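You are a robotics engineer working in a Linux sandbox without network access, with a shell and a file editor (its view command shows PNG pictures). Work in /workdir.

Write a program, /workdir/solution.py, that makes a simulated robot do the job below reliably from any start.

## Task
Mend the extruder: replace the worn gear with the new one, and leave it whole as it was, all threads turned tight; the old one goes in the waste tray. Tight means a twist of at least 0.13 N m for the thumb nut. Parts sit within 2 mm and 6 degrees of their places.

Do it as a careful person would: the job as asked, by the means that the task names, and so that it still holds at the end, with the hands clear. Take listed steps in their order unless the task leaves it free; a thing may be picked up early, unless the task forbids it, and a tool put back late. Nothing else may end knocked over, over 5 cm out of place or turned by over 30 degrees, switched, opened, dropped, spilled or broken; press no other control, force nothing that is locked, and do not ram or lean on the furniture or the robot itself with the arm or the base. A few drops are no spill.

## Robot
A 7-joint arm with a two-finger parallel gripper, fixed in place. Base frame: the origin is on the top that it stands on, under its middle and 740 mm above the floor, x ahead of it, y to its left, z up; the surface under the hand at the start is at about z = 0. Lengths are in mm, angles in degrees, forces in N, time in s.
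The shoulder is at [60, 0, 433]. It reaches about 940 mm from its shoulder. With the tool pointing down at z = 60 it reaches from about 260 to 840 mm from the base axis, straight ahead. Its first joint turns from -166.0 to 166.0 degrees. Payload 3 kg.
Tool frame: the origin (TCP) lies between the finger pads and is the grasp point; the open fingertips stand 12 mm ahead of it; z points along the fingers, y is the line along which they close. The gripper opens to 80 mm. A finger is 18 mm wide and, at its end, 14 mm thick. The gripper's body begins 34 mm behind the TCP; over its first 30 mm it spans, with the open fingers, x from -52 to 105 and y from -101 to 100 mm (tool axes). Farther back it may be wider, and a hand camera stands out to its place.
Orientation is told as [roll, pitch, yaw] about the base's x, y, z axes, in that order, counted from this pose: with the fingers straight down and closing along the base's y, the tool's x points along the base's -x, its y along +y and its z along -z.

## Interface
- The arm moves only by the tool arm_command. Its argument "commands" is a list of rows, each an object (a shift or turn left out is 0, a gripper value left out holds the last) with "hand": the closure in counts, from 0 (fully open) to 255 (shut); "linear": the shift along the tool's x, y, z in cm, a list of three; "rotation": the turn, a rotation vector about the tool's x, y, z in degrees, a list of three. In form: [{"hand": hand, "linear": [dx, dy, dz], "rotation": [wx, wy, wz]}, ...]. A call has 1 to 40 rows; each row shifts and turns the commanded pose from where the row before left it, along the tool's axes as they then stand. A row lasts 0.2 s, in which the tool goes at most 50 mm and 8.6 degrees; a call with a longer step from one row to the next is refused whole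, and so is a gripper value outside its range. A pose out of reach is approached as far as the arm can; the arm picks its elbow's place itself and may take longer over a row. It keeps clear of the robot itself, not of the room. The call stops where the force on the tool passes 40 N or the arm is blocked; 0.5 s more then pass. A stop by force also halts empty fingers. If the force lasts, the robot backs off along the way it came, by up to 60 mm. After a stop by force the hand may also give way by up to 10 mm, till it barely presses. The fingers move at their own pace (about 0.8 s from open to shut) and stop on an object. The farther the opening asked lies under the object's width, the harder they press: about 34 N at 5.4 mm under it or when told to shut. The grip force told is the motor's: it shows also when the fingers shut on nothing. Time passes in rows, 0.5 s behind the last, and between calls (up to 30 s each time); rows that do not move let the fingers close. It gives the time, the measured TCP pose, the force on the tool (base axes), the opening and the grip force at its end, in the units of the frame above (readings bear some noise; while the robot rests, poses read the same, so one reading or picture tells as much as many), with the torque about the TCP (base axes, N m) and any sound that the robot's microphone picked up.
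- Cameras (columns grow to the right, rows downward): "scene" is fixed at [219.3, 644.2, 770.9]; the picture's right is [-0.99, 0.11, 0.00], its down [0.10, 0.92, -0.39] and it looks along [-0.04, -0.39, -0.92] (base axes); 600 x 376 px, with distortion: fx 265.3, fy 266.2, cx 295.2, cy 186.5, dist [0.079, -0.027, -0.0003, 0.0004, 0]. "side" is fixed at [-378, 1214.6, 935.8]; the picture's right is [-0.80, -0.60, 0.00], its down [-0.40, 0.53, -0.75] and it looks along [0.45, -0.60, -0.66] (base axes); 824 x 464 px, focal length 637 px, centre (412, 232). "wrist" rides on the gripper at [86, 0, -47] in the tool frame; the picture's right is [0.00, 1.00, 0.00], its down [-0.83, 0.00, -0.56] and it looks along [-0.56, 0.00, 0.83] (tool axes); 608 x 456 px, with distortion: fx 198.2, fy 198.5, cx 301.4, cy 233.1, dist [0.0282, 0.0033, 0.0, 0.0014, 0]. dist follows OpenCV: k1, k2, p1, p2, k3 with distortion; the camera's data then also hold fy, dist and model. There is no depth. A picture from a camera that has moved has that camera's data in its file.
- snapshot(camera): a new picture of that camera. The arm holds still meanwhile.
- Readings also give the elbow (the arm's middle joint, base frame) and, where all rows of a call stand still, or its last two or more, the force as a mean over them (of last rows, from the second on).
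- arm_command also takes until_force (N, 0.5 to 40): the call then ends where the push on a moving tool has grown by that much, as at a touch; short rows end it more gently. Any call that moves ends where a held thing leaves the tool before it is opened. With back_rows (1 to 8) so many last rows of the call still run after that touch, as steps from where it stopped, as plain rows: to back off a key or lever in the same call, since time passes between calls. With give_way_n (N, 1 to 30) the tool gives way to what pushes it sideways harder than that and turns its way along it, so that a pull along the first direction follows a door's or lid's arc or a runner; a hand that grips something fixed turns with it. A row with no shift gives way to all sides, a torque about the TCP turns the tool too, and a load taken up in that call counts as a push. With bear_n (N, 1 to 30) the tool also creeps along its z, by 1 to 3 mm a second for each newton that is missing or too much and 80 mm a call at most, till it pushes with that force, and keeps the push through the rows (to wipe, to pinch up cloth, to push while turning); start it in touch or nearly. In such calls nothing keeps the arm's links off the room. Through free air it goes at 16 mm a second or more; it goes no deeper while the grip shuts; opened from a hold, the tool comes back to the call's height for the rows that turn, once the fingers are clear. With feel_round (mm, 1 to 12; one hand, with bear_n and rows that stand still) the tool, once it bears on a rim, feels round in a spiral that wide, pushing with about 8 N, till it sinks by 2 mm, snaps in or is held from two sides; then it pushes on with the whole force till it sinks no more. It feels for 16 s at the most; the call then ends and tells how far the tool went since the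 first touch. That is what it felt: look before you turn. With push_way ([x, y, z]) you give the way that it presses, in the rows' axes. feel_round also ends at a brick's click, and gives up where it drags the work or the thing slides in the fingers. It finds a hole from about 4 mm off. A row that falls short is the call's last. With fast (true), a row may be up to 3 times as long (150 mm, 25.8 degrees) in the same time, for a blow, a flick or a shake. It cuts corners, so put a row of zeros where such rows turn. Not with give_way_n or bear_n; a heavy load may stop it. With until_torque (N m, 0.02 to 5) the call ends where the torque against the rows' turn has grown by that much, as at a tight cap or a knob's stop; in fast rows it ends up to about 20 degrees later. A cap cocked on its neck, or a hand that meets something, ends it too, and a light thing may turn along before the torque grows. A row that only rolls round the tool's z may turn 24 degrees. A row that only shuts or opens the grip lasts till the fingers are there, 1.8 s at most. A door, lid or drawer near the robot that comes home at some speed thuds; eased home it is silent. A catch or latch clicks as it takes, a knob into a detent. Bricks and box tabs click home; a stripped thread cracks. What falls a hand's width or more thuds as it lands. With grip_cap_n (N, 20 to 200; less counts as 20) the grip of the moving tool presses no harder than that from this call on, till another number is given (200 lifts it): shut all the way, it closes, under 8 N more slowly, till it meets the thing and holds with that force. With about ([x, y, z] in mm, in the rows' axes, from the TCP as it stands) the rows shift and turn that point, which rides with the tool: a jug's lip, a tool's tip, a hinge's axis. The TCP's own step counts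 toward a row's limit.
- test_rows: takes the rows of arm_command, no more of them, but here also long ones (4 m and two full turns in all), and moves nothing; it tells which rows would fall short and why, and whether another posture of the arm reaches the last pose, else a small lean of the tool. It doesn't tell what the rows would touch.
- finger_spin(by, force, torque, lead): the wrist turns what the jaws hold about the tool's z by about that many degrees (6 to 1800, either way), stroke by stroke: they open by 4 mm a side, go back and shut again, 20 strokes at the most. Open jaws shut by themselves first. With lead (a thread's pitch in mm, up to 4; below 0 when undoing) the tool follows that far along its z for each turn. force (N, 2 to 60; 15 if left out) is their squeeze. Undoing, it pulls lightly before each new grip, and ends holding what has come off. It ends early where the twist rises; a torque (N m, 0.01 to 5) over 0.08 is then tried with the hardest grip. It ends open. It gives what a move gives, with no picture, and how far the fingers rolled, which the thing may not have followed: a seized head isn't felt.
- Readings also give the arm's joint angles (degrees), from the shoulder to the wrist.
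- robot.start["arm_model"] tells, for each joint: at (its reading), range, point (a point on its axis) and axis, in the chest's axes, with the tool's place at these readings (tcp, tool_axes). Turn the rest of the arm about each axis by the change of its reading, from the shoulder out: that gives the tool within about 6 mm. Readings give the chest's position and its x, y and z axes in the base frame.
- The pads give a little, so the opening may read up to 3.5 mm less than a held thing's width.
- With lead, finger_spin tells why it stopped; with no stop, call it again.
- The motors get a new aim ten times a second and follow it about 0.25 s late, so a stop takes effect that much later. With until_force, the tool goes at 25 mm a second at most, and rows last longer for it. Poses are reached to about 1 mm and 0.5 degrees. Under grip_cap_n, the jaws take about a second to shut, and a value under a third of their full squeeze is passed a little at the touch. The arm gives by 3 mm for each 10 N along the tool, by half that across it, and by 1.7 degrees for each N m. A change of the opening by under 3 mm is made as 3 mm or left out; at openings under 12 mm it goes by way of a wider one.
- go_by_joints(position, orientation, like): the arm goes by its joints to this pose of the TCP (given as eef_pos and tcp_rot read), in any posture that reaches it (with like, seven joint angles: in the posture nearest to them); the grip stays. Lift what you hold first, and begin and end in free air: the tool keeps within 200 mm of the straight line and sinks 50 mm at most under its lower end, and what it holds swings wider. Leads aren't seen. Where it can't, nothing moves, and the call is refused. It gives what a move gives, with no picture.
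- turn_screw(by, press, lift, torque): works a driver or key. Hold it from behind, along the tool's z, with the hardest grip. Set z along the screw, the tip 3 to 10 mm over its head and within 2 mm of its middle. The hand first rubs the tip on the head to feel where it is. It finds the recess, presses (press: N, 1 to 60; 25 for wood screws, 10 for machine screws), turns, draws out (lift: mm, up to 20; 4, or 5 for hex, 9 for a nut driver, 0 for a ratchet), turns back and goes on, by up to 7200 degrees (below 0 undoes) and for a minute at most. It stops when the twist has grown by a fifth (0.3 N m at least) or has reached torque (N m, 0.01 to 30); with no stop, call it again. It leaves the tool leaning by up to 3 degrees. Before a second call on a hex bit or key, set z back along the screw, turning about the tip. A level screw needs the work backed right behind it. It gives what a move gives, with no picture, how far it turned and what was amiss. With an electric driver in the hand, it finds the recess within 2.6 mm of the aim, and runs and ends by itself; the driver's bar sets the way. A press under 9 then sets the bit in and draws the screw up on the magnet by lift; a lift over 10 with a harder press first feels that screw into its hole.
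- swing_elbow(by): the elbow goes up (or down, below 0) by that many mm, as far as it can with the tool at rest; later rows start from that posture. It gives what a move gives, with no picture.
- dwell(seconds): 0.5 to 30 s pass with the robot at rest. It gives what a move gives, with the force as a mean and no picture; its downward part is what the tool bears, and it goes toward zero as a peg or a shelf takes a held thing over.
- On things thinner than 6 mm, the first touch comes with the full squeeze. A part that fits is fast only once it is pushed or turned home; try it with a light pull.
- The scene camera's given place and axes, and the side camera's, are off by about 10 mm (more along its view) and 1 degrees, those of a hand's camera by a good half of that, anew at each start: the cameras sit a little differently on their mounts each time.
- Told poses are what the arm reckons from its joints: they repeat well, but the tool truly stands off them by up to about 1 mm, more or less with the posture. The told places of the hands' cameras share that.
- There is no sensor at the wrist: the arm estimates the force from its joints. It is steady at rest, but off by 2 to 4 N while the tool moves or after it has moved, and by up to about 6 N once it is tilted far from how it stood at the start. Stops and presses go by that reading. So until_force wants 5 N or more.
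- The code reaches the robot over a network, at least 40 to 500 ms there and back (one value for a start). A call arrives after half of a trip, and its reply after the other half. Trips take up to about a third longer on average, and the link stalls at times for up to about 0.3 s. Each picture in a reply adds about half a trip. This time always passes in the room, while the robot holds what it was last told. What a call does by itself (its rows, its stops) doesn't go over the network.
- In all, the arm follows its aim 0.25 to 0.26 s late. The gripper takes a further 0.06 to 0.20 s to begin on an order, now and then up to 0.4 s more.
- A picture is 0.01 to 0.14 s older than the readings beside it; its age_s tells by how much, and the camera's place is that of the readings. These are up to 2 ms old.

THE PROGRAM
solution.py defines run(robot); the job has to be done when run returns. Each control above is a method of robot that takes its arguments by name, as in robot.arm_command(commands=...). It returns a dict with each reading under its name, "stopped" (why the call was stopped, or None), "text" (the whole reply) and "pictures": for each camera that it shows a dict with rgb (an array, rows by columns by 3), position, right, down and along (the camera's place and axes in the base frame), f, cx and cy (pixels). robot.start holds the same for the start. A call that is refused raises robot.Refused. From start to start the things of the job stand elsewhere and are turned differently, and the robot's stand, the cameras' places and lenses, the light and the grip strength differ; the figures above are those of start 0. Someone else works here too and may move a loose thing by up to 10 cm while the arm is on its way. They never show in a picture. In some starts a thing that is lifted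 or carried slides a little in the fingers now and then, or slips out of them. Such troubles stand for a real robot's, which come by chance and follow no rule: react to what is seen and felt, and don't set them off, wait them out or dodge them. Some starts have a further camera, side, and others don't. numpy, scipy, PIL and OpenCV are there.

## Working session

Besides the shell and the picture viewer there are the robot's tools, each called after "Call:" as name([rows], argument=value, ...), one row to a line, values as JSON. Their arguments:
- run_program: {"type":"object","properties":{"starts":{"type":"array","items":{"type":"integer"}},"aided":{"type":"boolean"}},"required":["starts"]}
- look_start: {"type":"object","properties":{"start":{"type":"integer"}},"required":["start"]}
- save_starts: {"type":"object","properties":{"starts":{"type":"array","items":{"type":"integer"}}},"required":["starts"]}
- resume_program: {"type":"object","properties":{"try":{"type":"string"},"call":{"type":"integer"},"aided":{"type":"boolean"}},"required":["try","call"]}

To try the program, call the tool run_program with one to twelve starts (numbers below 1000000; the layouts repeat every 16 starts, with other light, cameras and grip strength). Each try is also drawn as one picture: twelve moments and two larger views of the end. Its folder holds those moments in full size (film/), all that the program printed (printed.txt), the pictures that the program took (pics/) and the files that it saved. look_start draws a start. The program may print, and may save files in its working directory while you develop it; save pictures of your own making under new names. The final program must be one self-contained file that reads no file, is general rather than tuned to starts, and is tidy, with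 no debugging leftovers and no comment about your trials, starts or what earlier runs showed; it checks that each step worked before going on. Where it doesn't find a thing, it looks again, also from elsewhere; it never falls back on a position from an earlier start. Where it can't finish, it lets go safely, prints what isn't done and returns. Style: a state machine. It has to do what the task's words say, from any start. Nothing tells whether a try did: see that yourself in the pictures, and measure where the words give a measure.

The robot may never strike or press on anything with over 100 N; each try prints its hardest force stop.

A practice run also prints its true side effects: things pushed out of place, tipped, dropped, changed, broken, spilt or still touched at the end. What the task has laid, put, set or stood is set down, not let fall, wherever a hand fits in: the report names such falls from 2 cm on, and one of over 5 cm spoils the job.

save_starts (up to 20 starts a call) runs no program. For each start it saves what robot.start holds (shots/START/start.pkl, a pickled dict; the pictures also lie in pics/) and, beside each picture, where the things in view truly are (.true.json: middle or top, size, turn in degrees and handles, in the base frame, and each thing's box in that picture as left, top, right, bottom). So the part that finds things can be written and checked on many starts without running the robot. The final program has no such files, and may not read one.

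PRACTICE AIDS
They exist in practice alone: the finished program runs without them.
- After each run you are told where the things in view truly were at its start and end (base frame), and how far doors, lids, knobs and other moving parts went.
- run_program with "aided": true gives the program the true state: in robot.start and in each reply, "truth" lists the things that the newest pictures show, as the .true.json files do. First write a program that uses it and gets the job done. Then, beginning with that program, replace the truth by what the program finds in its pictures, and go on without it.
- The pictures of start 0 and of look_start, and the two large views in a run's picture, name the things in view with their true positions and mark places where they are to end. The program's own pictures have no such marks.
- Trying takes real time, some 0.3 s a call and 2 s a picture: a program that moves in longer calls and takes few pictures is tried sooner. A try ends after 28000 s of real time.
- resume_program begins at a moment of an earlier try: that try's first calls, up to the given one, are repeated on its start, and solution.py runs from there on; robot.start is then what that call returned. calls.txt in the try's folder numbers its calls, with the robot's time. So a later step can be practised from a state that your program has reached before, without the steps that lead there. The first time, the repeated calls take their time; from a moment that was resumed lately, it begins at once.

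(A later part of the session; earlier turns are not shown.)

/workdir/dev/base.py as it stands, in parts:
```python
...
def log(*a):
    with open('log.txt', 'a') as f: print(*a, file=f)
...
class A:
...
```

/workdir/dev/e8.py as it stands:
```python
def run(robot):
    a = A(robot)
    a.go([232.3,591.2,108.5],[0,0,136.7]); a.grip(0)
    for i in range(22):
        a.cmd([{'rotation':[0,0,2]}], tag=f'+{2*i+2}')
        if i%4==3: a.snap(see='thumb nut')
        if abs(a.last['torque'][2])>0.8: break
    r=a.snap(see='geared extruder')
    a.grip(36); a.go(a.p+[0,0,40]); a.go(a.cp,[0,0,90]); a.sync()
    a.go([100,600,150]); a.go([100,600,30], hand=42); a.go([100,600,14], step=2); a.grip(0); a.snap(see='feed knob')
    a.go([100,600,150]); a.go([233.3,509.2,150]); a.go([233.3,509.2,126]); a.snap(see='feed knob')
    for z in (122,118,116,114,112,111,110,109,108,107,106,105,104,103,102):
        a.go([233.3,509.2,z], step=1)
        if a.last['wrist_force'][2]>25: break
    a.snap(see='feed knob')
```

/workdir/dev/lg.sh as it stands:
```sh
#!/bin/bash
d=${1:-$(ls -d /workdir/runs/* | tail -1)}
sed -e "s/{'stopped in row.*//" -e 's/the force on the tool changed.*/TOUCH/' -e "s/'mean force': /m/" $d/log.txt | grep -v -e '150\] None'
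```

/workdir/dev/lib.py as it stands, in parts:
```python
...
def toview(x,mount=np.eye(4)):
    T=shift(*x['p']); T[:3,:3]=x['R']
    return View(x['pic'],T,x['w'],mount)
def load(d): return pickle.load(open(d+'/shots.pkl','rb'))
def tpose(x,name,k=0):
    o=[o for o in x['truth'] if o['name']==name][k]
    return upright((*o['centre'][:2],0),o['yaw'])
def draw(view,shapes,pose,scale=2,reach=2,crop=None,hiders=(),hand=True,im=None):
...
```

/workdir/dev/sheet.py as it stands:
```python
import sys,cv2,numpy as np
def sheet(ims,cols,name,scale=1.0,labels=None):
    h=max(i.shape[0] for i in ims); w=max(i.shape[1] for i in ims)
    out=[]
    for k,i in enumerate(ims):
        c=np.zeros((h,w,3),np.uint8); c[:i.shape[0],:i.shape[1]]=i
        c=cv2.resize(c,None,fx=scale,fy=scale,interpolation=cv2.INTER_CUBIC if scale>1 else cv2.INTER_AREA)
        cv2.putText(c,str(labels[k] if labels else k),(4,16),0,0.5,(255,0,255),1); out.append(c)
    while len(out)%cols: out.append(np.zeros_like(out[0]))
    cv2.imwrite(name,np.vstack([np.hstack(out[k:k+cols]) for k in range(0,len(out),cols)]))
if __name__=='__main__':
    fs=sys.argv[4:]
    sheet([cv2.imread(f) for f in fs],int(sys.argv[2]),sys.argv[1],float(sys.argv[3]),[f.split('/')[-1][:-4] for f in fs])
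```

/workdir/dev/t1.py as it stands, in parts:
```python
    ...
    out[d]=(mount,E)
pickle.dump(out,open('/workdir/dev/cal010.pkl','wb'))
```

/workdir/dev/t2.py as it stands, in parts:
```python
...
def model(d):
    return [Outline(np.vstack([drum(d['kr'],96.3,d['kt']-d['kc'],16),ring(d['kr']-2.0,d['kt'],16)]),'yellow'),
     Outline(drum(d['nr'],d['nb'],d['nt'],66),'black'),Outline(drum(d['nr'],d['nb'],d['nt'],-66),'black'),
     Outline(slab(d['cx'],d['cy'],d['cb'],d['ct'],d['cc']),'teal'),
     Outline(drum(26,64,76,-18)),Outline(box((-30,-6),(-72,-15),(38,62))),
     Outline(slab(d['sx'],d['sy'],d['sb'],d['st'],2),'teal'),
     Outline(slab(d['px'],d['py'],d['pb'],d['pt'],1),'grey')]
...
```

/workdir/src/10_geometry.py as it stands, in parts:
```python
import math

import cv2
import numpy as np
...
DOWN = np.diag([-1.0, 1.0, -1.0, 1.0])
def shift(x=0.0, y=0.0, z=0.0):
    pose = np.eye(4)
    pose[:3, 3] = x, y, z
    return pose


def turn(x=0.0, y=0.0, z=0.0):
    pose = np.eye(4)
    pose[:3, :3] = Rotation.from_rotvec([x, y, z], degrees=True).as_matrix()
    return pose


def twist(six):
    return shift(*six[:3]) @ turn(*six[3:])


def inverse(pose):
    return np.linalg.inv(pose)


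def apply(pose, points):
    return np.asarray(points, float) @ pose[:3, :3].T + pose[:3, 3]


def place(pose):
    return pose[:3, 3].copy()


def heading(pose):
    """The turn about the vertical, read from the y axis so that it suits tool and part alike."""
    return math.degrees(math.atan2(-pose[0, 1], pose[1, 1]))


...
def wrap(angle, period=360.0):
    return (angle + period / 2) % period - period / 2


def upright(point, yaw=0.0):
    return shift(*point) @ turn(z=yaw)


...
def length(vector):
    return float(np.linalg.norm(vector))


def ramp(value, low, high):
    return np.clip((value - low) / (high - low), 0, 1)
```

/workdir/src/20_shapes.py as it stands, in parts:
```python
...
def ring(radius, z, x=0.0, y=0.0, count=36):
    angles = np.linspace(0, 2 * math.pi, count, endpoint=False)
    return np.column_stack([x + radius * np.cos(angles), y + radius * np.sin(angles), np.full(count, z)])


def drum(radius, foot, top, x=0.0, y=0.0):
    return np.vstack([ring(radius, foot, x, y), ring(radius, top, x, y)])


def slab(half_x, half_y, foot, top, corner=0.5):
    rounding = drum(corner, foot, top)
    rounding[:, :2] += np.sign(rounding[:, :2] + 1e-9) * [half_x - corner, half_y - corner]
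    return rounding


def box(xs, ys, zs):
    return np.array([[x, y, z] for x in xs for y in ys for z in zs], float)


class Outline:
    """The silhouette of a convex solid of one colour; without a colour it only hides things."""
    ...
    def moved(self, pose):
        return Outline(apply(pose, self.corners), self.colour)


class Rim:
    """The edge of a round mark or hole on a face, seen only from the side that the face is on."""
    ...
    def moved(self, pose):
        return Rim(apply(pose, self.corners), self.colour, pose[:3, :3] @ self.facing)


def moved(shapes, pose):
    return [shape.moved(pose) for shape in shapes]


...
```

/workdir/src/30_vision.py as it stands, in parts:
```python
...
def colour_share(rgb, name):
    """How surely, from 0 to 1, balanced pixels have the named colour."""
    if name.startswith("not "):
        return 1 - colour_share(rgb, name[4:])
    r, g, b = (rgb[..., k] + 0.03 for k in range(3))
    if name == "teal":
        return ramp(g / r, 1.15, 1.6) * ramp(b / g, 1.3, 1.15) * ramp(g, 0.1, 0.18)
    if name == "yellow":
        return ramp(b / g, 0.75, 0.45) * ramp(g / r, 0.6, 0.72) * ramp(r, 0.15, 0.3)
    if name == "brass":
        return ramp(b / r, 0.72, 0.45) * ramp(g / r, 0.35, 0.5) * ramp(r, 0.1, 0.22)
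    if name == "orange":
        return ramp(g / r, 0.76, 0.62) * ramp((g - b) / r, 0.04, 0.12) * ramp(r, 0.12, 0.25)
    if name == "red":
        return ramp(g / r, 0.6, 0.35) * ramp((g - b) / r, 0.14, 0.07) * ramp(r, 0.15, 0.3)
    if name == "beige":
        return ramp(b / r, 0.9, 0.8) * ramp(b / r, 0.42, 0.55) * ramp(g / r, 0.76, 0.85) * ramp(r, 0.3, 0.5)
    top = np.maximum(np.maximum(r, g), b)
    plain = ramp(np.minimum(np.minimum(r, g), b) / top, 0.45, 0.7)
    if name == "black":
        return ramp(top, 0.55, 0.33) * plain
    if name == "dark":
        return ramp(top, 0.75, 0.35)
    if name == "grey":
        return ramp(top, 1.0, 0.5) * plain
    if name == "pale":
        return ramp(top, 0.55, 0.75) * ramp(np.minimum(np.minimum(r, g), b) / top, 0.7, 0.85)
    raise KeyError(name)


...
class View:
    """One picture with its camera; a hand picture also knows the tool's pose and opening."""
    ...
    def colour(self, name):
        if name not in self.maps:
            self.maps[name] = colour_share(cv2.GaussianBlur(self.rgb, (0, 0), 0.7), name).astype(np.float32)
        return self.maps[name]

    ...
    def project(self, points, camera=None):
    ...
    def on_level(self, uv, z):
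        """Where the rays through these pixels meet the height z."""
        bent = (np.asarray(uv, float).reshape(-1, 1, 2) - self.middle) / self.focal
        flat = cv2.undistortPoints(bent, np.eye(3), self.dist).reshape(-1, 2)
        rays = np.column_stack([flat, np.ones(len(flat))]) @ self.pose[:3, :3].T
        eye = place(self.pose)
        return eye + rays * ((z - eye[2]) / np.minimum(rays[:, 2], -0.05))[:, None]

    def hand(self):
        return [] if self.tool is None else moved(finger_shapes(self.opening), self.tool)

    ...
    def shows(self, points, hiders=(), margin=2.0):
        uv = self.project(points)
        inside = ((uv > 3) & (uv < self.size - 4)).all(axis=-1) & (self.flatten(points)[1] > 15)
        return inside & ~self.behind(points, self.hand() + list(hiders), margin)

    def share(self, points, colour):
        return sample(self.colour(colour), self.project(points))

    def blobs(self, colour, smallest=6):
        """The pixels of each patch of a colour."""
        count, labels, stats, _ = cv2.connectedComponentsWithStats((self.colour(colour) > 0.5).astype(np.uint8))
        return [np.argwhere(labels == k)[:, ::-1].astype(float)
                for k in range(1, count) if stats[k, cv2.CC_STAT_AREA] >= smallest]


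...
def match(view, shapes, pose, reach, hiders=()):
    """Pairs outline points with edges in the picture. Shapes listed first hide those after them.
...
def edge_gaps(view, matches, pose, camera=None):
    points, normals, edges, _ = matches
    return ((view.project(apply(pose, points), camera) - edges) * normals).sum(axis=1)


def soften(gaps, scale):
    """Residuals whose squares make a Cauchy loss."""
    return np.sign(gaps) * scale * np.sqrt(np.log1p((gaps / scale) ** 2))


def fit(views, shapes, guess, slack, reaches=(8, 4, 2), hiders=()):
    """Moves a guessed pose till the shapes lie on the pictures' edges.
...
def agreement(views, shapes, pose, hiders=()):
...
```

View /workdir/v/a.png

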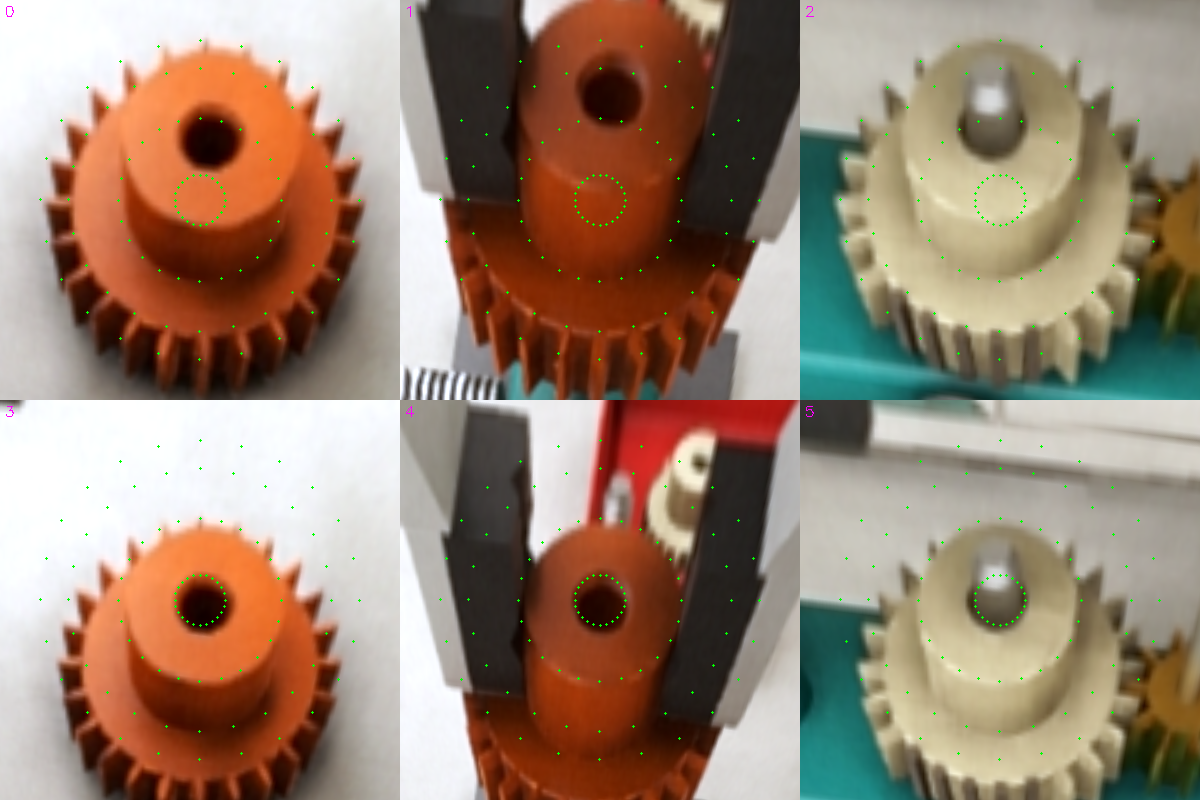

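```bash
cd /workdir; bash dev/lg.sh runs/009_start0 | sed -e 's/{m\[.*//' -e 's/ | t [0-9.]*//' | cut -c1-170 | awk 'NR<32 || NR>38'
```

```text
#1 go [232.3 591.2 108.5] [0, 0, 136.7]  p [232.6, 591.4, 109.1] r [0.0, 0.0, 136.7] F [-1.4, -0.2, 0.6] T [-0.05, -0.2, 0.04] w 32.9 0.1  
#2 grip 0  p [232.2, 590.9, 108.8] r [0.1, 0.1, 136.8] F [-3.2, -2.4, 1.9] T [-0.21, -0.13, 0.09] w 20.8 34.3  
#3 +2  p [232.3, 590.8, 108.8] r [0.0, 0.0, 135.3] F [-1.7, -1.0, 1.2] T [-0.12, -0.13, 0.23] w 20.8 33.8  
#4 +4  p [232.2, 590.8, 108.8] r [0.0, 0.0, 133.5] F [-0.7, -0.4, 0.6] T [0.04, -0.2, 0.34] w 20.8 33.6  
#5 +6  p [232.2, 590.8, 108.7] r [0.0, 0.0, 131.5] F [-0.4, 0.3, 1.2] T [-0.04, -0.33, 0.26] w 20.8 33.7  
#6 +8  p [232.2, 590.8, 108.7] r [0.1, 0.0, 129.5] F [-0.5, 0.4, 1.4] T [0.1, -0.08, 0.23] w 20.8 33.9  
#7 snap wrist  [([232.0, 591.0, 102.0], -124.0, 0), ([100.0, 449.0, 7.0], 90.0, 0)]
#8 +10  p [232.1, 590.8, 108.7] r [0.1, 0.0, 127.6] F [-1.6, 0.0, 1.5] T [0.07, -0.33, 0.22] w 20.8 34.4  
#9 +12  p [232.1, 590.8, 108.7] r [0.0, 0.0, 125.4] F [-0.9, 1.1, 1.6] T [-0.07, -0.2, 0.23] w 20.8 33.9  
#10 +14  p [232.1, 590.7, 108.7] r [0.1, -0.1, 123.7] F [-1.9, -0.9, 1.9] T [0.04, -0.19, 0.35] w 20.8 33.2  
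#11 +16  p [232.1, 590.8, 108.7] r [0.0, -0.1, 121.6] F [0.1, 0.0, 0.8] T [-0.01, -0.03, 0.24] w 20.9 33.9  
#12 snap wrist  [([232.0, 591.0, 102.0], -130.0, 0), ([100.0, 449.0, 7.0], 90.0, 0)]
#13 +18  p [232.1, 590.8, 108.7] r [0.1, -0.1, 119.8] F [-3.2, 0.1, 0.7] T [0.12, -0.23, 0.22] w 21.0 33.6  
#14 +20  p [232.2, 590.4, 108.7] r [0.1, -0.1, 117.4] F [-1.7, -2.4, 1.6] T [0.11, -0.18, 0.2] w 21.1 33.8  
#15 +22  p [232.1, 590.6, 108.7] r [0.1, -0.1, 115.7] F [-2.3, -2.7, 0.6] T [0.07, -0.22, 0.31] w 21.1 34.0  
#16 +24  p [232.1, 590.5, 108.7] r [0.1, -0.2, 113.3] F [-3.5, -1.5, 1.0] T [0.07, -0.07, 0.33] w 21.2 33.9  
#17 snap wrist  [([232.0, 591.0, 102.0], -131.0, 0), ([100.0, 449.0, 7.0], 90.0, 0)]
#18 +26  p [232.0, 590.7, 108.6] r [0.2, -0.1, 111.4] F [-2.3, -2.7, -0.1] T [-0.06, -0.23, 0.24] w 21.4 33.4  
#19 +28  p [232.1, 590.5, 108.6] r [0.2, -0.2, 109.6] F [-2.6, -0.3, -0.4] T [-0.09, -0.3, 0.16] w 21.4 34.0  
#20 +30  p [232.0, 590.7, 108.6] r [-0.1, 0.1, 107.2] F [-2.5, -2.6, 1.3] T [-0.14, -0.12, 0.2] w 21.4 34.0  
#21 +32  p [232.0, 590.4, 108.5] r [0.0, 0.1, 105.3] F [-3.5, -1.6, 1.7] T [-0.14, -0.04, 0.16] w 21.2 34.2  
#22 snap wrist  [([232.0, 591.0, 102.0], -132.0, 0), ([100.0, 449.0, 7.0], 90.0, 0)]
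#23 +34  p [232.0, 590.6, 108.5] r [0.1, -0.2, 103.3] F [-3.5, -2.3, 0.7] T [-0.17, -0.18, 0.28] w 21.2 33.7  
#24 +36  p [231.9, 590.5, 108.7] r [0.2, -0.3, 101.4] F [-3.6, -1.5, 2.1] T [-0.24, -0.03, 0.24] w 21.1 33.6  
#25 +38  p [231.9, 590.8, 108.6] r [0.0, -0.1, 99.0] F [-2.3, 0.2, 0.6] T [-0.23, -0.01, 0.28] w 21.0 33.7  
#26 +40  p [231.8, 591.0, 108.6] r [0.1, 0.0, 97.0] F [-3.5, 1.0, 0.2] T [-0.22, -0.16, 0.18] w 20.9 33.9  
#27 snap wrist  [([232.0, 591.0, 102.0], -132.0, 0), ([100.0, 449.0, 7.0], 90.0, 0)]
#28 +42  p [231.8, 590.8, 108.6] r [0.2, -0.1, 95.4] F [-3.8, -0.1, 1.3] T [-0.22, -0.18, 0.26] w 20.9 34.0  
#29 +44  p [231.8, 591.0, 108.6] r [0.2, -0.1, 93.4] F [-4.1, -1.9, 0.8] T [-0.12, -0.27, 0.26] w 20.9 34.1  
#30 snap wrist  [([228.0, 525.0, 53.0], -89.0, 0)]
#31 grip 36  p [231.8, 591.0, 108.5] r [0.2, 0.0, 93.2] F [-0.5, 1.1, 0.2] T [-0.2, -0.2, 0.09] w 35.8 0.1  
#41 go [233.3 509.2 126. ] None  p [234.0, 509.8, 125.4] r [0.1, -0.1, 90.4] F [-0.7, 0.5, 1.2] T [-0.1, -0.12, 0.1] w 25.1 34.4  
#42 snap wrist  [([234.0, 508.0, 121.0], -90.0, 0)]
#43 go [233.3 509.2 122. ] None  p [233.5, 509.7, 121.6] r [0.1, -0.1, 90.4] F [-0.1, 0.7, 1.8] T [-0.04, -0.11, 0.1] w 25.1 33.9  
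#44 go [233.3 509.2 118. ] None  p [233.4, 510.3, 117.9] r [0.1, -0.1, 90.4] F [0.3, 1.3, 2.0] T [0.01, -0.06, 0.09] w 25.1 34.3  
#45 go [233.3 509.2 116. ] None  p [233.1, 510.8, 117.4] r [0.1, -0.2, 90.4] F [-0.7, 0.5, 5.8] T [0.0, -0.13, 0.11] w 25.1 34.3  
#46 go [233.3 509.2 114. ] None  p [233.0, 510.4, 117.3] r [0.2, -0.3, 90.4] F [-2.7, -0.6, 11.7] T [-0.02, -0.07, 0.09] w 25.1 34.3  
#47 go [233.3 509.2 112. ] None  p [232.9, 510.4, 117.2] r [0.2, -0.3, 90.5] F [-3.4, -2.2, 16.4] T [-0.03, -0.04, 0.11] w 25.1 33.9  
#48 go [233.3 509.2 111. ] None  p [233.0, 510.4, 110.5] r [0.2, -0.2, 90.4] F [-2.6, 2.4, 2.5] T [0.08, -0.13, 0.11] w 25.1 33.8  
#49 go [233.3 509.2 110. ] None  p [233.0, 510.4, 110.1] r [0.1, -0.2, 90.4] F [-2.5, 2.6, 3.0] T [0.1, -0.13, 0.06] w 25.1 33.9  
#50 go [233.3 509.2 109. ] None  p [233.0, 510.4, 110.0] r [0.1, -0.2, 90.4] F [-2.9, 1.4, 5.9] T [0.07, -0.13, 0.04] w 25.1 34.0  
#51 go [233.3 509.2 108. ] None  p [233.0, 510.4, 110.0] r [0.1, -0.2, 90.4] F [-3.0, 1.3, 6.2] T [0.06, -0.13, 0.06] w 25.1 34.1  
#52 go [233.3 509.2 107. ] None  p [233.1, 510.5, 110.0] r [0.1, -0.2, 90.4] F [-3.2, 0.3, 8.6] T [0.07, -0.14, 0.06] w 25.1 33.7  
#53 go [233.3 509.2 106. ] None  p [233.0, 510.5, 110.0] r [0.1, -0.2, 90.4] F [-3.7, -0.8, 11.2] T [0.07, -0.13, 0.06] w 25.1 34.2  
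#54 go [233.3 509.2 105. ] None  p [233.0, 510.6, 110.0] r [0.1, -0.2, 90.4] F [-4.0, -1.8, 13.6] T [0.04, -0.11, 0.06] w 25.1 34.4  
#55 go [233.3 509.2 104. ] None  p [233.0, 510.6, 109.9] r [0.1, -0.3, 90.4] F [-4.4, -3.0, 16.3] T [0.02, -0.1, 0.05] w 25.1 34.3  
#56 go [233.3 509.2 103. ] None  p [233.0, 510.7, 109.9] r [0.1, -0.3, 90.4] F [-4.8, -4.1, 18.8] T [0.01, -0.11, 0.07] w 25.1 34.3  
#57 go [233.3 509.2 102. ] None  p [232.7, 510.6, 108.5] r [0.1, -0.2, 90.4] F [-5.5, -4.4, 19.1] T [-0.01, -0.01, 0.06] w 25.1 33.7  {'heard': 'snap'}
#58 snap wrist  [([233.0, 509.0, 104.0], -90.0, 0)]
```

```bash
cd /workdir; cat > dev/t6.py <<'E'
# dimension fits: tray, posts, gear bore, brass ring, cover holes
from lib import *
cal=pickle.load(open('dev/cal010.pkl','rb'))
def dimfit(cases,model,D,slack,reaches=(5,3,2,2)):
    keys=list(D); x=np.concatenate([[D[k] for k in keys],np.zeros(6*len(cases))]); n=len(keys); slack=np.array(slack,float)
    for reach in reaches:
        d0=dict(zip(keys,x[:n]))
        ms=[]
        for i,(vs,g) in enumerate(cases):
            pose=g@twist(x[n+6*i:n+6*i+6]*slack)
            for v in vs:
                M=model(d0)
                for j,s in enumerate(M):
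                    if not s.colour: continue
                    m=match(v,[s],pose,reach,[h.moved(pose) for h in M[:j] if isinstance(h,Outline)])
                    if len(m[0]):
                        dist=np.linalg.norm(m[0][:,None]-s.corners[None],axis=2); ms.append((i,v,j,dist.argmin(1),m,s.corners))
        def res(x):
            M=model(dict(zip(keys,x[:n]))); out=[]
            for i,v,j,idx,m,c0 in ms:
                P=m[0]+(M[j].corners-c0)[idx]
                out.append(edge_gaps(v,(P,)+m[1:],cases[i][1]@twist(x[n+6*i:n+6*i+6]*slack)))
            return np.concatenate([soften(np.concatenate(out),1),x[n:],0.3*(x[:n]-[D[k] for k in keys])])
        x=least_squares(res,x,max_nfev=10).x
    d=dict(zip(keys,np.round(x[:n],2).tolist())); poses=[g@twist(x[n+6*i:n+6*i+6]*slack) for i,(vs,g) in enumerate(cases)]
    print(d,[round(agreement(vs,model(d),p),2) for (vs,g),p in zip(cases,poses)])
    return d,poses
if __name__=='__main__':
    cases=[]
    for d in sorted(cal)[:5]:
        S={x['tag']:x for x in load(d)}
        cases.append(([toview(S[t],cal[d][0]) for t in ('over','c0','c1','c2','c3','c5')],tpose(S['over'],'waste tray')))
    tray=lambda d:[Outline(np.vstack([slab(d['x0'],d['y0'],0.5,1,d['c']),slab(d['x'],d['y'],d['t']-1,d['t'],d['c'])]),'red')]
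    d,p=dimfit(cases,tray,dict(x0=58,y0=48,x=60,y=50,t=25,c=6),(3,3,0,0,0,2))
    ims=[draw(cases[0][0][5],tray(d),p[0],2,crop=(place(p[0]),160))]
    M=cal['/workdir/runs/010_start0'][0]; A=load('runs/006_start0')
    vs=[toview(A[k],M) for k in (10,11,12,13,14)]
    body=lambda d:[Outline(drum(26,64,76,-18)),Outline(drum(3.2,86,107,66)),Outline(drum(3.2,86,107,-66)),Outline(drum(d['r'],62,d['t'],66),'teal'),Outline(drum(d['r'],62,d['t'],-66),'teal')]+BODY[1:]
    g=tpose(A[12],'geared extruder')@shift(0,5,0)
    d,p=dimfit([(vs,g)],body,dict(r=7,t=86.5),(3,3,0,0,0,2)); print(place(p[0]),heading(p[0]))
    ims+=[draw(vs[k],body(d),p[0],2,crop=(place(p[0])+[0,0,70],260)) for k in (2,4)]
    sheet(ims,3,'v/a.png',0.85)
E
python3 dev/t6.py
```

```text
{'x0': 57.72, 'y0': 47.61, 'x': 59.22, 'y': 49.37, 't': 24.23, 'c': 4.86} [0.86, 0.89, 0.85, 0.87, 0.86]
{'r': 7.7, 't': 86.34} [0.78]
[234.01 525.18   0.  ] -89.73082260133673
```

View /workdir/v/a.png

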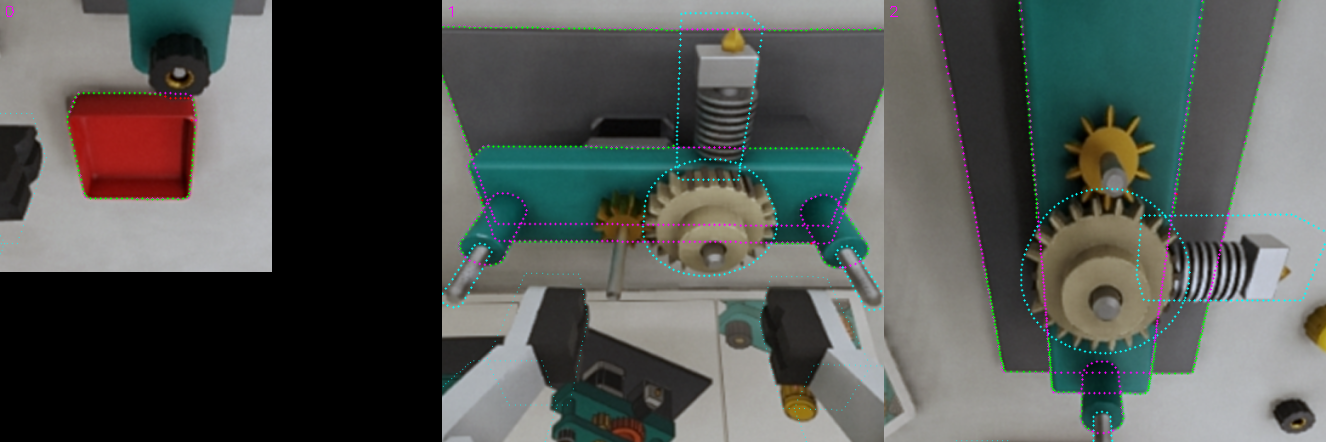

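```bash
cd /workdir; cat >> src/30_vision.py <<'E'
# ---------------------------------------------------------------- fitting toothed wheels to patches

def silhouette(view, shapes, pose, corner, size, fine=3):
    """How much of each pixel of a window the shapes cover."""
    canvas = np.zeros((size[1] * fine, size[0] * fine), np.uint8)
    uv = view.project(apply(pose, np.vstack([shape.corners for shape in shapes])))
    grid = np.round(((uv - corner + 0.5) * fine - 0.5) * 16).astype(np.int32)
    for points in np.split(grid, np.cumsum([len(shape.corners) for shape in shapes])[:-1]):
        cv2.fillConvexPoly(canvas, cv2.convexHull(points), 255, shift=4)
    return cv2.resize(canvas, tuple(size), interpolation=cv2.INTER_AREA).astype(np.float32) / 255


def fit_patch(view, shapes, guess, slack, blurs=(3, 1.5, 0.7), hiders=()):
    """Like fit, for outlines too jagged to follow. Returns the pose and how well the patch is covered."""
    slack = np.array(slack, float)
    uv = view.project(apply(guess, np.vstack([shape.corners for shape in shapes])))
    corner = np.maximum(uv.min(axis=0) - 16, 0).astype(int)
    size = np.minimum(uv.max(axis=0) + 16, view.size).astype(int) - corner
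    if size.min() < 20:
        return guess, 0.0
    seen = view.colour(shapes[0].colour)[corner[1]:corner[1] + size[1], corner[0]:corner[0] + size[0]]
    covered = silhouette(view, view.hand() + list(hiders), np.eye(4), corner, size)
    clear = cv2.dilate(covered, np.ones((5, 5))) < 0.1

    def misfit(values, blur):
        drawn = cv2.GaussianBlur(silhouette(view, shapes, guess @ twist(values * slack), corner, size), (0, 0), 0.9)
        return np.append(cv2.GaussianBlur((drawn - seen) * clear, (0, 0), blur), 0.3 * values)

    free = np.zeros(6)
    nudges = np.diag(np.array([0.3, 0.3, 0.3, 0.8, 0.8, 0.8]) / np.maximum(slack, 1e-9))[slack > 0]
    for blur in blurs:
        for _ in range(4):
            slopes = np.column_stack([misfit(free + nudge, blur) - misfit(free - nudge, blur) for nudge in nudges]) / 2
            free = free - np.linalg.lstsq(slopes, misfit(free, blur), rcond=None)[0] @ nudges
    pose = guess @ twist(free * slack)
    drawn = silhouette(view, shapes, pose, corner, size) * clear
    return pose, float(np.minimum(drawn, seen).sum() / max(np.maximum(drawn, seen * clear).sum(), 50))


E
cat > dev/t7.py <<'E'
from lib import *
cal=pickle.load(open('dev/cal010.pkl','rb'))
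def gear(colour,root=21.2,tip=25.3,top=11.2,w0=1.3,w1=.3,hub=12.9):
    tooth=np.vstack([box((root-.3,),(-w0,w0),(0,top)),box((tip,),(-w1,w1),(0,top))])
    return [Outline(drum(hub,top,21.7),colour),Outline(drum(root,0,top),colour)]+[Outline(apply(turn(z=a),tooth),colour) for a in range(0,360,15)]
def tp(x,n):
    o=[o for o in x['truth'] if o['name']==n][0]; return upright(np.array(o['centre'])-[0,0,11],o['yaw'])
if __name__=='__main__':
  ims=[]
  G=gear('orange')
  for d in sorted(cal):
    S={x['tag']:x for x in load(d)}; v=toview(S['gear'],cal[d][0]); T=tp(S['gear'],'new gear'); t0=time.time()
    r=[fit_patch(v,G,upright(place(T)+[2,-2,0],a),(5,5,0,0,0,8)) for a in (0,5,10)]
    p,a=max(r,key=lambda t:t[1])
    print(d[-7:],place(p)-place(T),[(round(wrap(heading(q)-heading(T),15),1),round(s,3)) for q,s in r],round(time.time()-t0,2))
    c=(v.project(place(p)+[0,0,8])-28).astype(int); sil=silhouette(v,G,p,c,np.array([56,56])); m=v.colour('orange')[c[1]:c[1]+56,c[0]:c[0]+56]
    ims+=[np.clip(v.rgb[c[1]:c[1]+56,c[0]:c[0]+56,::-1]*200,0,255).astype(np.uint8),(np.dstack([sil,sil*.5+m*.5,m])*255).astype(np.uint8)]
  sheet(ims,8,'v/a.png',2.6)
E
python3 dev/t7.py
```

```text
_start0 [0.84 0.14 0.  ] [(-2.6, 0.92), (-0.1, 0.938), (-0.2, 0.938)] 0.07
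_start1 [ 0.  -0.6  0. ] [(-0.2, 0.937), (-0.2, 0.938), (-0.2, 0.937)] 0.07
start11 [ 0.9  -0.36  0.  ] [(0.2, 0.935), (0.0, 0.935), (0.6, 0.935)] 0.07
start12 [ 1.18 -1.81  0.  ] [(0.1, 0.928), (-0.7, 0.926), (-0.2, 0.928)] 0.07
start13 [0.27 0.65 0.  ] [(0.4, 0.93), (0.4, 0.93), (0.4, 0.93)] 0.07
start15 [-0.78  0.01  0.  ] [(0.2, 0.932), (0.1, 0.932), (0.1, 0.932)] 0.07
_start2 [-0.71 -0.44  0.  ] [(-0.1, 0.95), (-0.2, 0.95), (-0.1, 0.949)] 0.07
_start3 [ 0.19 -0.33  0.  ] [(-0.1, 0.938), (-0.1, 0.938), (0.1, 0.937)] 0.07
_start4 [ 0.51 -0.23  0.  ] [(-0.5, 0.934), (-0.4, 0.933), (-0.3, 0.934)] 0.07
_start5 [ 1.05 -0.42  0.  ] [(-0.3, 0.931), (-0.4, 0.931), (-0.5, 0.931)] 0.07
_start6 [ 0.28 -0.72  0.  ] [(-0.1, 0.938), (-0.3, 0.938), (-0.2, 0.938)] 0.07
_start8 [0.61 0.52 0.  ] [(0.7, 0.94), (0.6, 0.94), (0.9, 0.939)] 0.07
```

View /workdir/v/a.png

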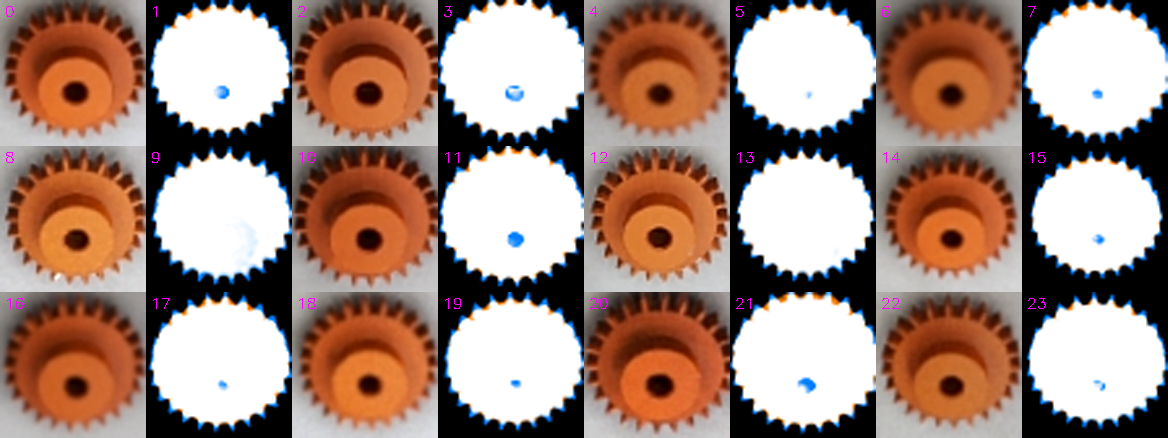

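```bash
cd /workdir; python3 - <<'E'
import re
p='src/30_vision.py'; s=open(p).read()
s=s.replace('''    if name == "dark":
''','''    if name == "shade":
        return ramp(np.log(top), 0.2, -2.3)
    if name == "dark":
''')
open(p,'w').write(s)
E
cat > dev/t8.py <<'E'
from t7 import *
from t6 import dimfit
G=gear('orange')
cases=[]
for d in sorted(cal):
    S={x['tag']:x for x in load(d)}; v=toview(S['gear'],cal[d][0]); T=tp(S['gear'],'new gear')
    p,a=fit_patch(v,G,T,(5,5,0,0,0,8))
    q,b=fit([v],[Rim(ring(4.4,21.8),'shade')],p,(3,3,0,0,0,0),(3,2))
    print(d[-7:],(inverse(v.tool)[:3,:3]@(place(q)-place(p)))[:2],round(b,2),end=' | ')
    cases.append(([v],q))
print()
dimfit(cases,lambda d:[Rim(ring(d['r'],21.8),'shade')],dict(r=4.4),(3,3,0,0,0,0),(2,2))
cases=[]
for d in sorted(cal)[:6]:
    S={x['tag']:x for x in load(d)}
    cases.append(([toview(S[t],cal[d][0]) for t in ('c1','c2','c3','c4','c5','c6')],cal[d][1]))
f=lambda d:[Rim(ring(d['r'],95.5+d['z'],66),'brass'),Rim(ring(d['r'],95.5+d['z'],-66),'brass')]
d,p=dimfit(cases,f,dict(r=4.6,z=13.8),(0,0,0,0,0,0),(3,2,2))
ims=[draw(cases[k][0][5],f(d),p[k],6,crop=(apply(p[k],[66,0,105]),130)) for k in range(4)]
M=cal['/workdir/runs/010_start0'][0]; A=load('runs/006_start0');B=load('runs/007_start0');C=load('runs/008_start0')
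cv=lambda d:[Rim(ring(d['a'],9,66),'not teal'),Rim(ring(d['a'],9,-66),'not teal'),Rim(ring(d['b'],9,16),'not teal'),Rim(ring(d['c'],9,-18),'not teal')]+COVER
def tq(x,n,h,k=0):
    o=[o for o in x['truth'] if o['name']==n][k]; return upright(np.array(o['centre'])-[0,0,h],o['yaw'])
cs=[([toview(x,M)],tq(x,'gear cover',4.5)) for x in (A[8],A[9],A[10],C[1],C[2])]
d,p=dimfit(cs,cv,dict(a=4,b=3.2,c=4.3),(2,2,1,0,0,2))
ims+=[draw(cs[k][0][0],cv(d),p[k],1,crop=(place(p[k])+[0,0,0],130)) for k in (0,1,2,4)]
sheet(ims,4,'v/a.png',1.2)
E
cd dev; ln -sfn ../runs runs; ln -sfn ../v v; ln -sfn . dev; cd ..; python3 dev/t8.py
```

```text
_start0 [-0.14  0.15] 0.8 | _start1 [0.03 0.14] 0.8 | start11 [-0.25  0.17] 0.8 | start12 [-0.39  0.26] 0.8 | start13 [0.11 0.14] 0.8 | start15 [0.08 0.33] 0.8 | _start2 [-0.01  0.23] 0.8 | _start3 [-0.05  0.28] 0.8 | _start4 [-0.11  0.13] 0.8 | _start5 [-0.35  0.21] 0.8 | _start6 [-0.1   0.12] 0.8 | _start8 [0.18 0.2 ] 0.8 | 
{'r': 4.11} [0.8, 0.8, 0.8, 0.8, 0.8, 0.8, 0.8, 0.8, 0.8, 0.8, 0.8, 0.8]
{'r': 4.74, 'z': 13.97} [0.74, 0.7, 0.68, 0.63, 0.7, 0.72]
{'a': 3.5, 'b': 3.28, 'c': 4.16} [0.74, 0.81, 0.85, 0.78, 0.77]
```

View /workdir/v/a.png

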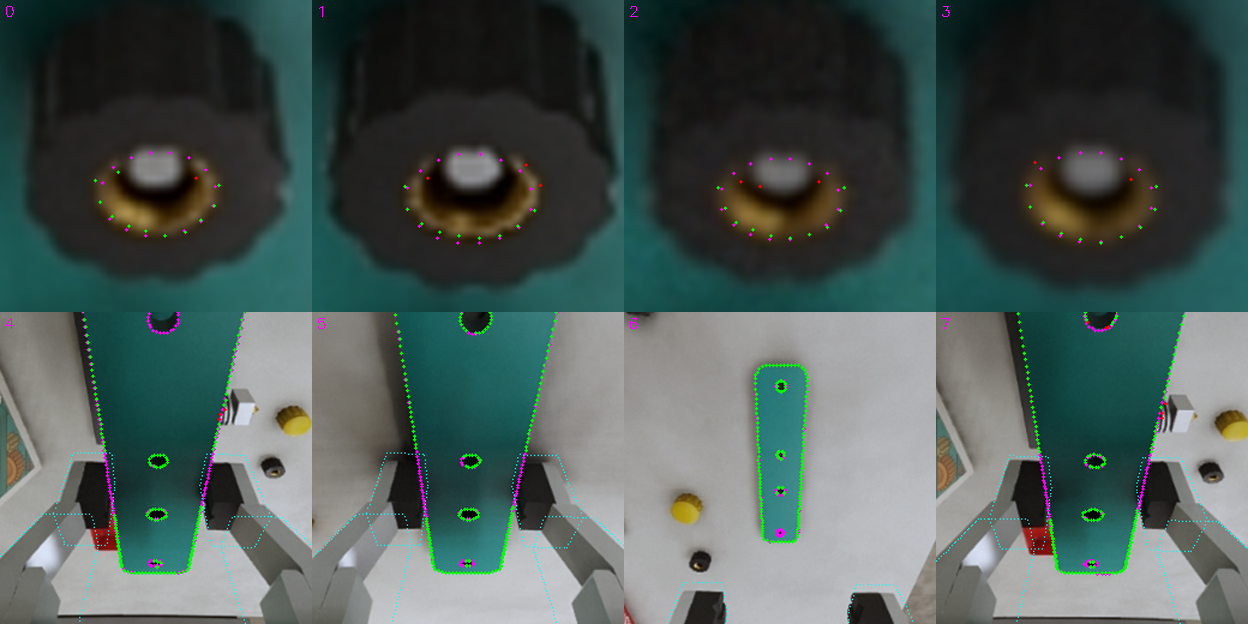

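```bash
cd /workdir; rm -f dev/runs dev/v dev/dev; python3 - <<'E'
p='src/10_geometry.py'; s=open(p).read()
s=s.replace("import math\n\nimport cv2","import itertools\nimport math\nfrom dataclasses import dataclass\nfrom enum import Enum, auto\n\nimport cv2")
s=s.replace('''def upright(point''','''def azimuth(vector):
    return math.degrees(math.atan2(vector[1], vector[0]))


def upright(point''')
open(p,'w').write(s)
p='src/20_shapes.py'; s=open(p).read()
s=s.replace('''def moved(shapes, pose):''','''class Marks:
    """Points at which a picture has to show one colour."""

    def __init__(self, corners, colour):
        self.corners, self.colour = np.array(corners, float), colour

    def moved(self, pose):
        return Marks(apply(pose, self.corners), self.colour)


class Block:
    """An obstacle: a box in the frame of a pose."""

    def __init__(self, xs, ys, zs, pose=np.eye(4)):
        self.spans, self.pose = np.array([xs, ys, zs], float), pose

    def moved(self, pose):
        return Block(*self.spans, pose @ self.pose)

    def distance(self, points):
        """To the nearest of the points; below 0 if one is inside."""
        local = apply(inverse(self.pose), points)
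        outside = np.maximum(self.spans[:, 0] - local, local - self.spans[:, 1])
        return float((np.linalg.norm(np.maximum(outside, 0), axis=1) + np.minimum(outside.max(axis=1), 0)).min())


def moved(shapes, pose):''')
open(p,'w').write(s)
E
cat > src/25_parts.py <<'E'
# ---------------------------------------------------------------- the things of the job

@dataclass(frozen=True)
class Kind:
    """A sort of loose part. Its frame lies in the middle of its foot."""
    name: str
    colour: str
    shapes: list
    size: tuple
    width: float          # across the place where it is gripped
    grip_height: float    # of the TCP over its foot
    entry: float          # over its seat, where it meets its pin or stud
    period: float = 0.0   # the least turn after which it fits again; 0 for round parts
    toothed: bool = False


def gear_kind(name, colour):
    tooth = np.vstack([box((20.9,), (-1.3, 1.3), (0, 11.2)), box((25.3,), (-0.3, 0.3), (0, 11.2))])
    shapes = [Outline(drum(12.9, 11.2, 21.7), colour), Outline(drum(21.2, 0, 11.2), colour)]
    shapes += [Outline(apply(turn(z=angle), tooth), colour) for angle in range(0, 360, 15)]
    return Kind(name, colour, shapes, (51, 51, 22), 25.5, 24.7, 28.5, period=15.0, toothed=True)


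KNOB = Kind("feed knob", "yellow", [Outline(np.vstack([drum(12.65, 0.3, 14.8), ring(10.65, 16.7)]), "yellow")],
            (26, 26, 17), 25.3, 13.8, 10.5)
NUT = Kind("thumb nut", "black", [Rim(ring(4.75, 14), "brass"), Outline(drum(10.7, 1.0, 13.6), "black")],
           (22, 22, 14), 21.5, 13.8, 11.5)
COVER = Kind("gear cover", "teal", [Outline(slab(78.1, 18.1, 0, 9, corner=8.8), "teal")],
             (156, 36, 9), 35.5, 13.8, 20.5, period=360.0)
WORN_GEAR = gear_kind("worn gear", "beige")
NEW_GEAR = gear_kind("new gear", "orange")

# The extruder's frame lies on the table under the cover's middle, with x toward the knob.
KNOB_SEAT = shift(16, 0, 96)
NUT_SEATS = [shift(66, 0, 95.5), shift(-66, 0, 95.5)]
COVER_SEAT = shift(0, 0, 86.5)
GEAR_SEAT = shift(-18, 0, 64) @ turn(z=7.5)

POSTS = [shape for x in (66, -66) for shape in (Outline(drum(3.2, 86, 107, x)), Outline(drum(7.7, 62, 86.3, x), "teal"))]
BODY = [Outline(drum(26, 64, 76, x=-18)), Outline(box((-30, -6), (-72, -15), (38, 62))),
        Outline(slab(77.7, 21.5, 47.5, 60.3, corner=2), "teal"),
        Outline(slab(109.7, 59.8, 1.7, 7.1, corner=1), "grey")]
BODY_MARKS = [Marks(box((-72, -50, 36, 50, 72), (-14, 14), (60,)), "teal"),
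              Marks(box((-102, -60, 60, 102), (-53, 53), (7,)), "grey"),
              Marks(np.vstack([box((-120, 120), (-50, 0, 50), (0,)), box((-95, 95), (-72, 72), (0,))]), "pale")]
TOP_MARKS = [Marks(box((-76, -48, -34, -4, 38, 48, 76), (-12, 12), (95,)), "teal"),
             Marks(ring(6, 110, x=16, count=6), "yellow"),
             Marks(ring(8, 106, x=66, count=8), "black"), Marks(ring(8, 106, x=-66, count=8), "black")]
BODY_BLOCKS = [Block((-110, 110), (-60, 60), (0, 7.5)), Block((-78, 78), (-26, 26), (47, 113)),
               Block((-45, 45), (-26, 26), (0, 47)), Block((-30, -6), (-72, -15), (38, 62))]

TRAY = [Outline(np.vstack([slab(57.7, 47.6, 0.5, 1, corner=5), slab(59.2, 49.4, 23.2, 24.2, corner=5)]), "red")]
TRAY_FLOOR = 4.0
TRAY_BLOCKS = ([Block(xs, (-50, 50), (0, 25)) for xs in ((-60, -55), (55, 60))]
               + [Block((-60, 60), ys, (0, 25)) for ys in ((-50, -45), (45, 50))])

# The leaflet's frame lies in the middle of its lower edge; its board leans back toward y.
BOARD = turn(x=63)
LEAFLET = moved([Outline(box((-212, 212), (0, 302), (0,)))], BOARD)
LEAFLET_ICONS = moved([Marks([[-115, 131, 0], [-151, 76, 0], [135, 73, 0]], "yellow")], BOARD)
LEAFLET_MARKS = LEAFLET_ICONS + moved([
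    Marks([[-64, 203, 0], [-50, 212, 0], [-37, 203, 0], [-16, 260, 0]], "orange"),
    Marks(box((95, 155), (66, 80), (0,)), "teal"),
    Marks(box((63, 150, 187), (42, 104), (0,)), "black"),
    Marks([[-80, 65, 0], [5, 35, 0], [30, 56, 0], [-130, 172, 0], [-182, 190, 0]], "dark"),
    Marks([[47, 100, 0], [47, 35, 0], [150, 27, 0], [80, 27, 0], [202, 70, 0], [-120, 100, 0], [-60, 30, 0]], "pale"),
], BOARD)
LEAFLET_BLOCKS = [Block((-212, 212), (0, 302), (-140, 0), BOARD)]

ROBOT_STAND = Block((-215, 150), (-135, 218), (0, 100))
SHOULDER = np.array([60.0, 0.0, 0.0])


E
cat > src/35_finding.py <<'E'
# ---------------------------------------------------------------- finding things in one picture

def likeness(view, marks, places):
    """For each row (x, y, yaw) of places, how well the picture shows all groups of marks there."""
    angles = np.radians(places[:, 2:])
    logs = []
    for group in marks:
        x, y, z = group.corners.T
        points = np.stack(np.broadcast_arrays(places[:, :1] + x * np.cos(angles) - y * np.sin(angles),
                                              places[:, 1:2] + x * np.sin(angles) + y * np.cos(angles), z), axis=-1)
        shares = np.where(view.shows(points), view.share(points, group.colour), 0.3)
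        logs.append(np.log(0.03 + shares.mean(axis=1)))
    return np.exp(np.mean(logs, axis=0))


def search(view, marks, anchors, yaws, step):
    """Lays each anchor on each patch of its colour at each yaw, and climbs from the best of these."""
    seeds = []
    for group in anchors:
        for pixels in sorted(view.blobs(group.colour), key=len)[-20:]:
            for anchor in group.corners:
                middle = view.on_level(pixels.mean(axis=0), anchor[2])[0]
                seeds += [[*(middle - apply(turn(z=yaw), anchor))[:2], yaw] for yaw in yaws]
    if not seeds:
        return np.eye(4), 0.0
    places = np.array(seeds)
    neighbours = np.array(list(itertools.product((0, -1, 1), repeat=3))) * [step, step, 4]
    for scale in (1, 1, 0.5, 0.5, 0.25):
        best = places[np.argsort(-likeness(view, marks, places))[:16]]
        places = np.unique((best[:, None] + neighbours * scale).reshape(-1, 3).round(2), axis=0)
    scores = likeness(view, marks, places)
    x, y, yaw = places[scores > scores.max() - 0.005].mean(axis=0) if np.ptp(
        places[scores > scores.max() - 0.005, 2]) < 20 else places[scores.argmax()]
    return upright((x, y, 0), yaw), float(scores.max())


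def find_whole_extruder(view):
    anchors = [Marks([[16, 0, 108]], "yellow"), Marks([[0, 0, 85]], "teal")]
    return search(view, BODY_MARKS + TOP_MARKS, anchors, range(0, 360, 10), 8)


def find_leaflet(view):
    return search(view, LEAFLET_MARKS, LEAFLET_ICONS, range(0, 360, 5), 6)


def footprints(view, colour, level):
    """For each patch of a colour: the pose, length and width that it has if it lies at this height."""
    for pixels in view.blobs(colour, smallest=12):
        points = view.on_level(pixels, level)[:, :2].astype(np.float32)
        middle, (along, across), yaw = cv2.minAreaRect(points)
        yield upright((*middle, 0), yaw if along >= across else yaw + 90), max(along, across), min(along, across)


def find_tray(view, hiders):
    found = [fit([view], TRAY, pose @ turn(z=yaw), (20, 20, 0, 0, 0, 10), (12, 6, 3, 2), hiders)
             for pose, along, across in footprints(view, "red", 15) if 60 < along < 200 and across > 40
             for yaw in (0, 90)]
    return max(found, key=lambda result: result[1], default=(np.eye(4), 0.0))


def fit_part(view, kind, guess, slack, hiders=()):
    """The pose of a part near a guess, and a score from 0 to 1 that is over GOOD_FIT if it is there."""
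    if not kind.toothed:
        return fit([view], kind.shapes, guess, slack, hiders=hiders)
    yaws = (0, -5, 5) if slack[5] > 3 else (0,)
    pose, cover = max((fit_patch(view, kind.shapes, guess @ turn(z=yaw), slack, hiders=hiders) for yaw in yaws),
                      key=lambda result: result[1])
    return pose, float(ramp(cover, 0.6, 1.0))


E
cat > dev/t9.py <<'E'
from lib import *
import json
bad=0
for f in sorted(glob.glob('shots/*/start.pkl'),key=lambda f:int(f.split('/')[1])):
    s=f.split('/')[1]; st=pickle.load(open(f,'rb')); t0=time.time()
    th=[t for g in glob.glob(f'shots/{s}/pics/*.true.json') for t in json.load(open(g))['things']]
    T=[t for t in th if t['name']=='gear cover']
    if not T: print(s,'no truth'); continue
    T=upright((*T[0]['centre'][:2],0),T[0]['yaw'])
    tool=shift(*st['eef_pos']); tool[:3,:3]=Rotation.from_euler('xyz',st['tcp_rot'],degrees=True).as_matrix()@DOWN[:3,:3]
    out=[]
    for c,p in st['pictures'].items():
        v=View(p,tool if c=='wrist' else None)
        E,a=find_whole_extruder(v)
        out.append(f'{c} {a:.2f} {length(place(E)-place(T)):4.0f} {wrap(heading(E)-heading(T)):4.0f}')
    print(s,' | '.join(out),round(time.time()-t0,1))
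E
python3 dev/t9.py
```

```text
0 scene 0.89    6   -1 | wrist 0.91    5    0 | side 0.85    8    0 0.2
1 scene 0.91   16    1 | wrist 0.89    9    1 | side 0.90   23   -0 0.2
2 scene 0.97   20    1 | wrist 0.89    7    1 | side 0.89   13   -1 0.2
3 scene 0.84    2   -1 | wrist 0.75    1   -1 | side 0.87    4   -0 0.2
4 scene 0.85   12   -0 | wrist 0.88    8    2 | side 0.87   13   -1 0.2
5 scene 0.78   19   -1 | wrist 0.96    5    0 | side 0.92   14   -0 0.2
6 scene 0.72   48    1 | wrist 0.86    6   -2 | side 0.88    2    1 0.2
7 scene 0.73    2   -0 | wrist 0.78    7    2 | side 0.86   36   -0 0.2
8 scene 0.79   10   -2 | wrist 0.91   10    0 | side 0.90    6   -1 0.2
9 scene 0.88   19    1 | wrist 0.76   22   -0 | side 0.90   12   -0 0.2
10 scene 0.96    2   -0 | wrist 0.61   10    1 | side 0.84   16   -0 0.2
11 scene 0.67    9   -0 | wrist 0.88    7    1 | side 0.88    8   -0 0.2
12 scene 0.89   10    1 | wrist 0.82    8   -1 | side 0.84   12    0 0.2
13 scene 0.89   12    1 | wrist 0.90    2   -1 | side 0.89   11   -0 0.2
14 scene 0.69   13    0 | wrist 0.90    3   -0 | side 0.87    7   -1 0.2
15 scene 0.94   18   -0 | wrist 0.39  146 -155 | side 0.88    2   -1 0.2
```

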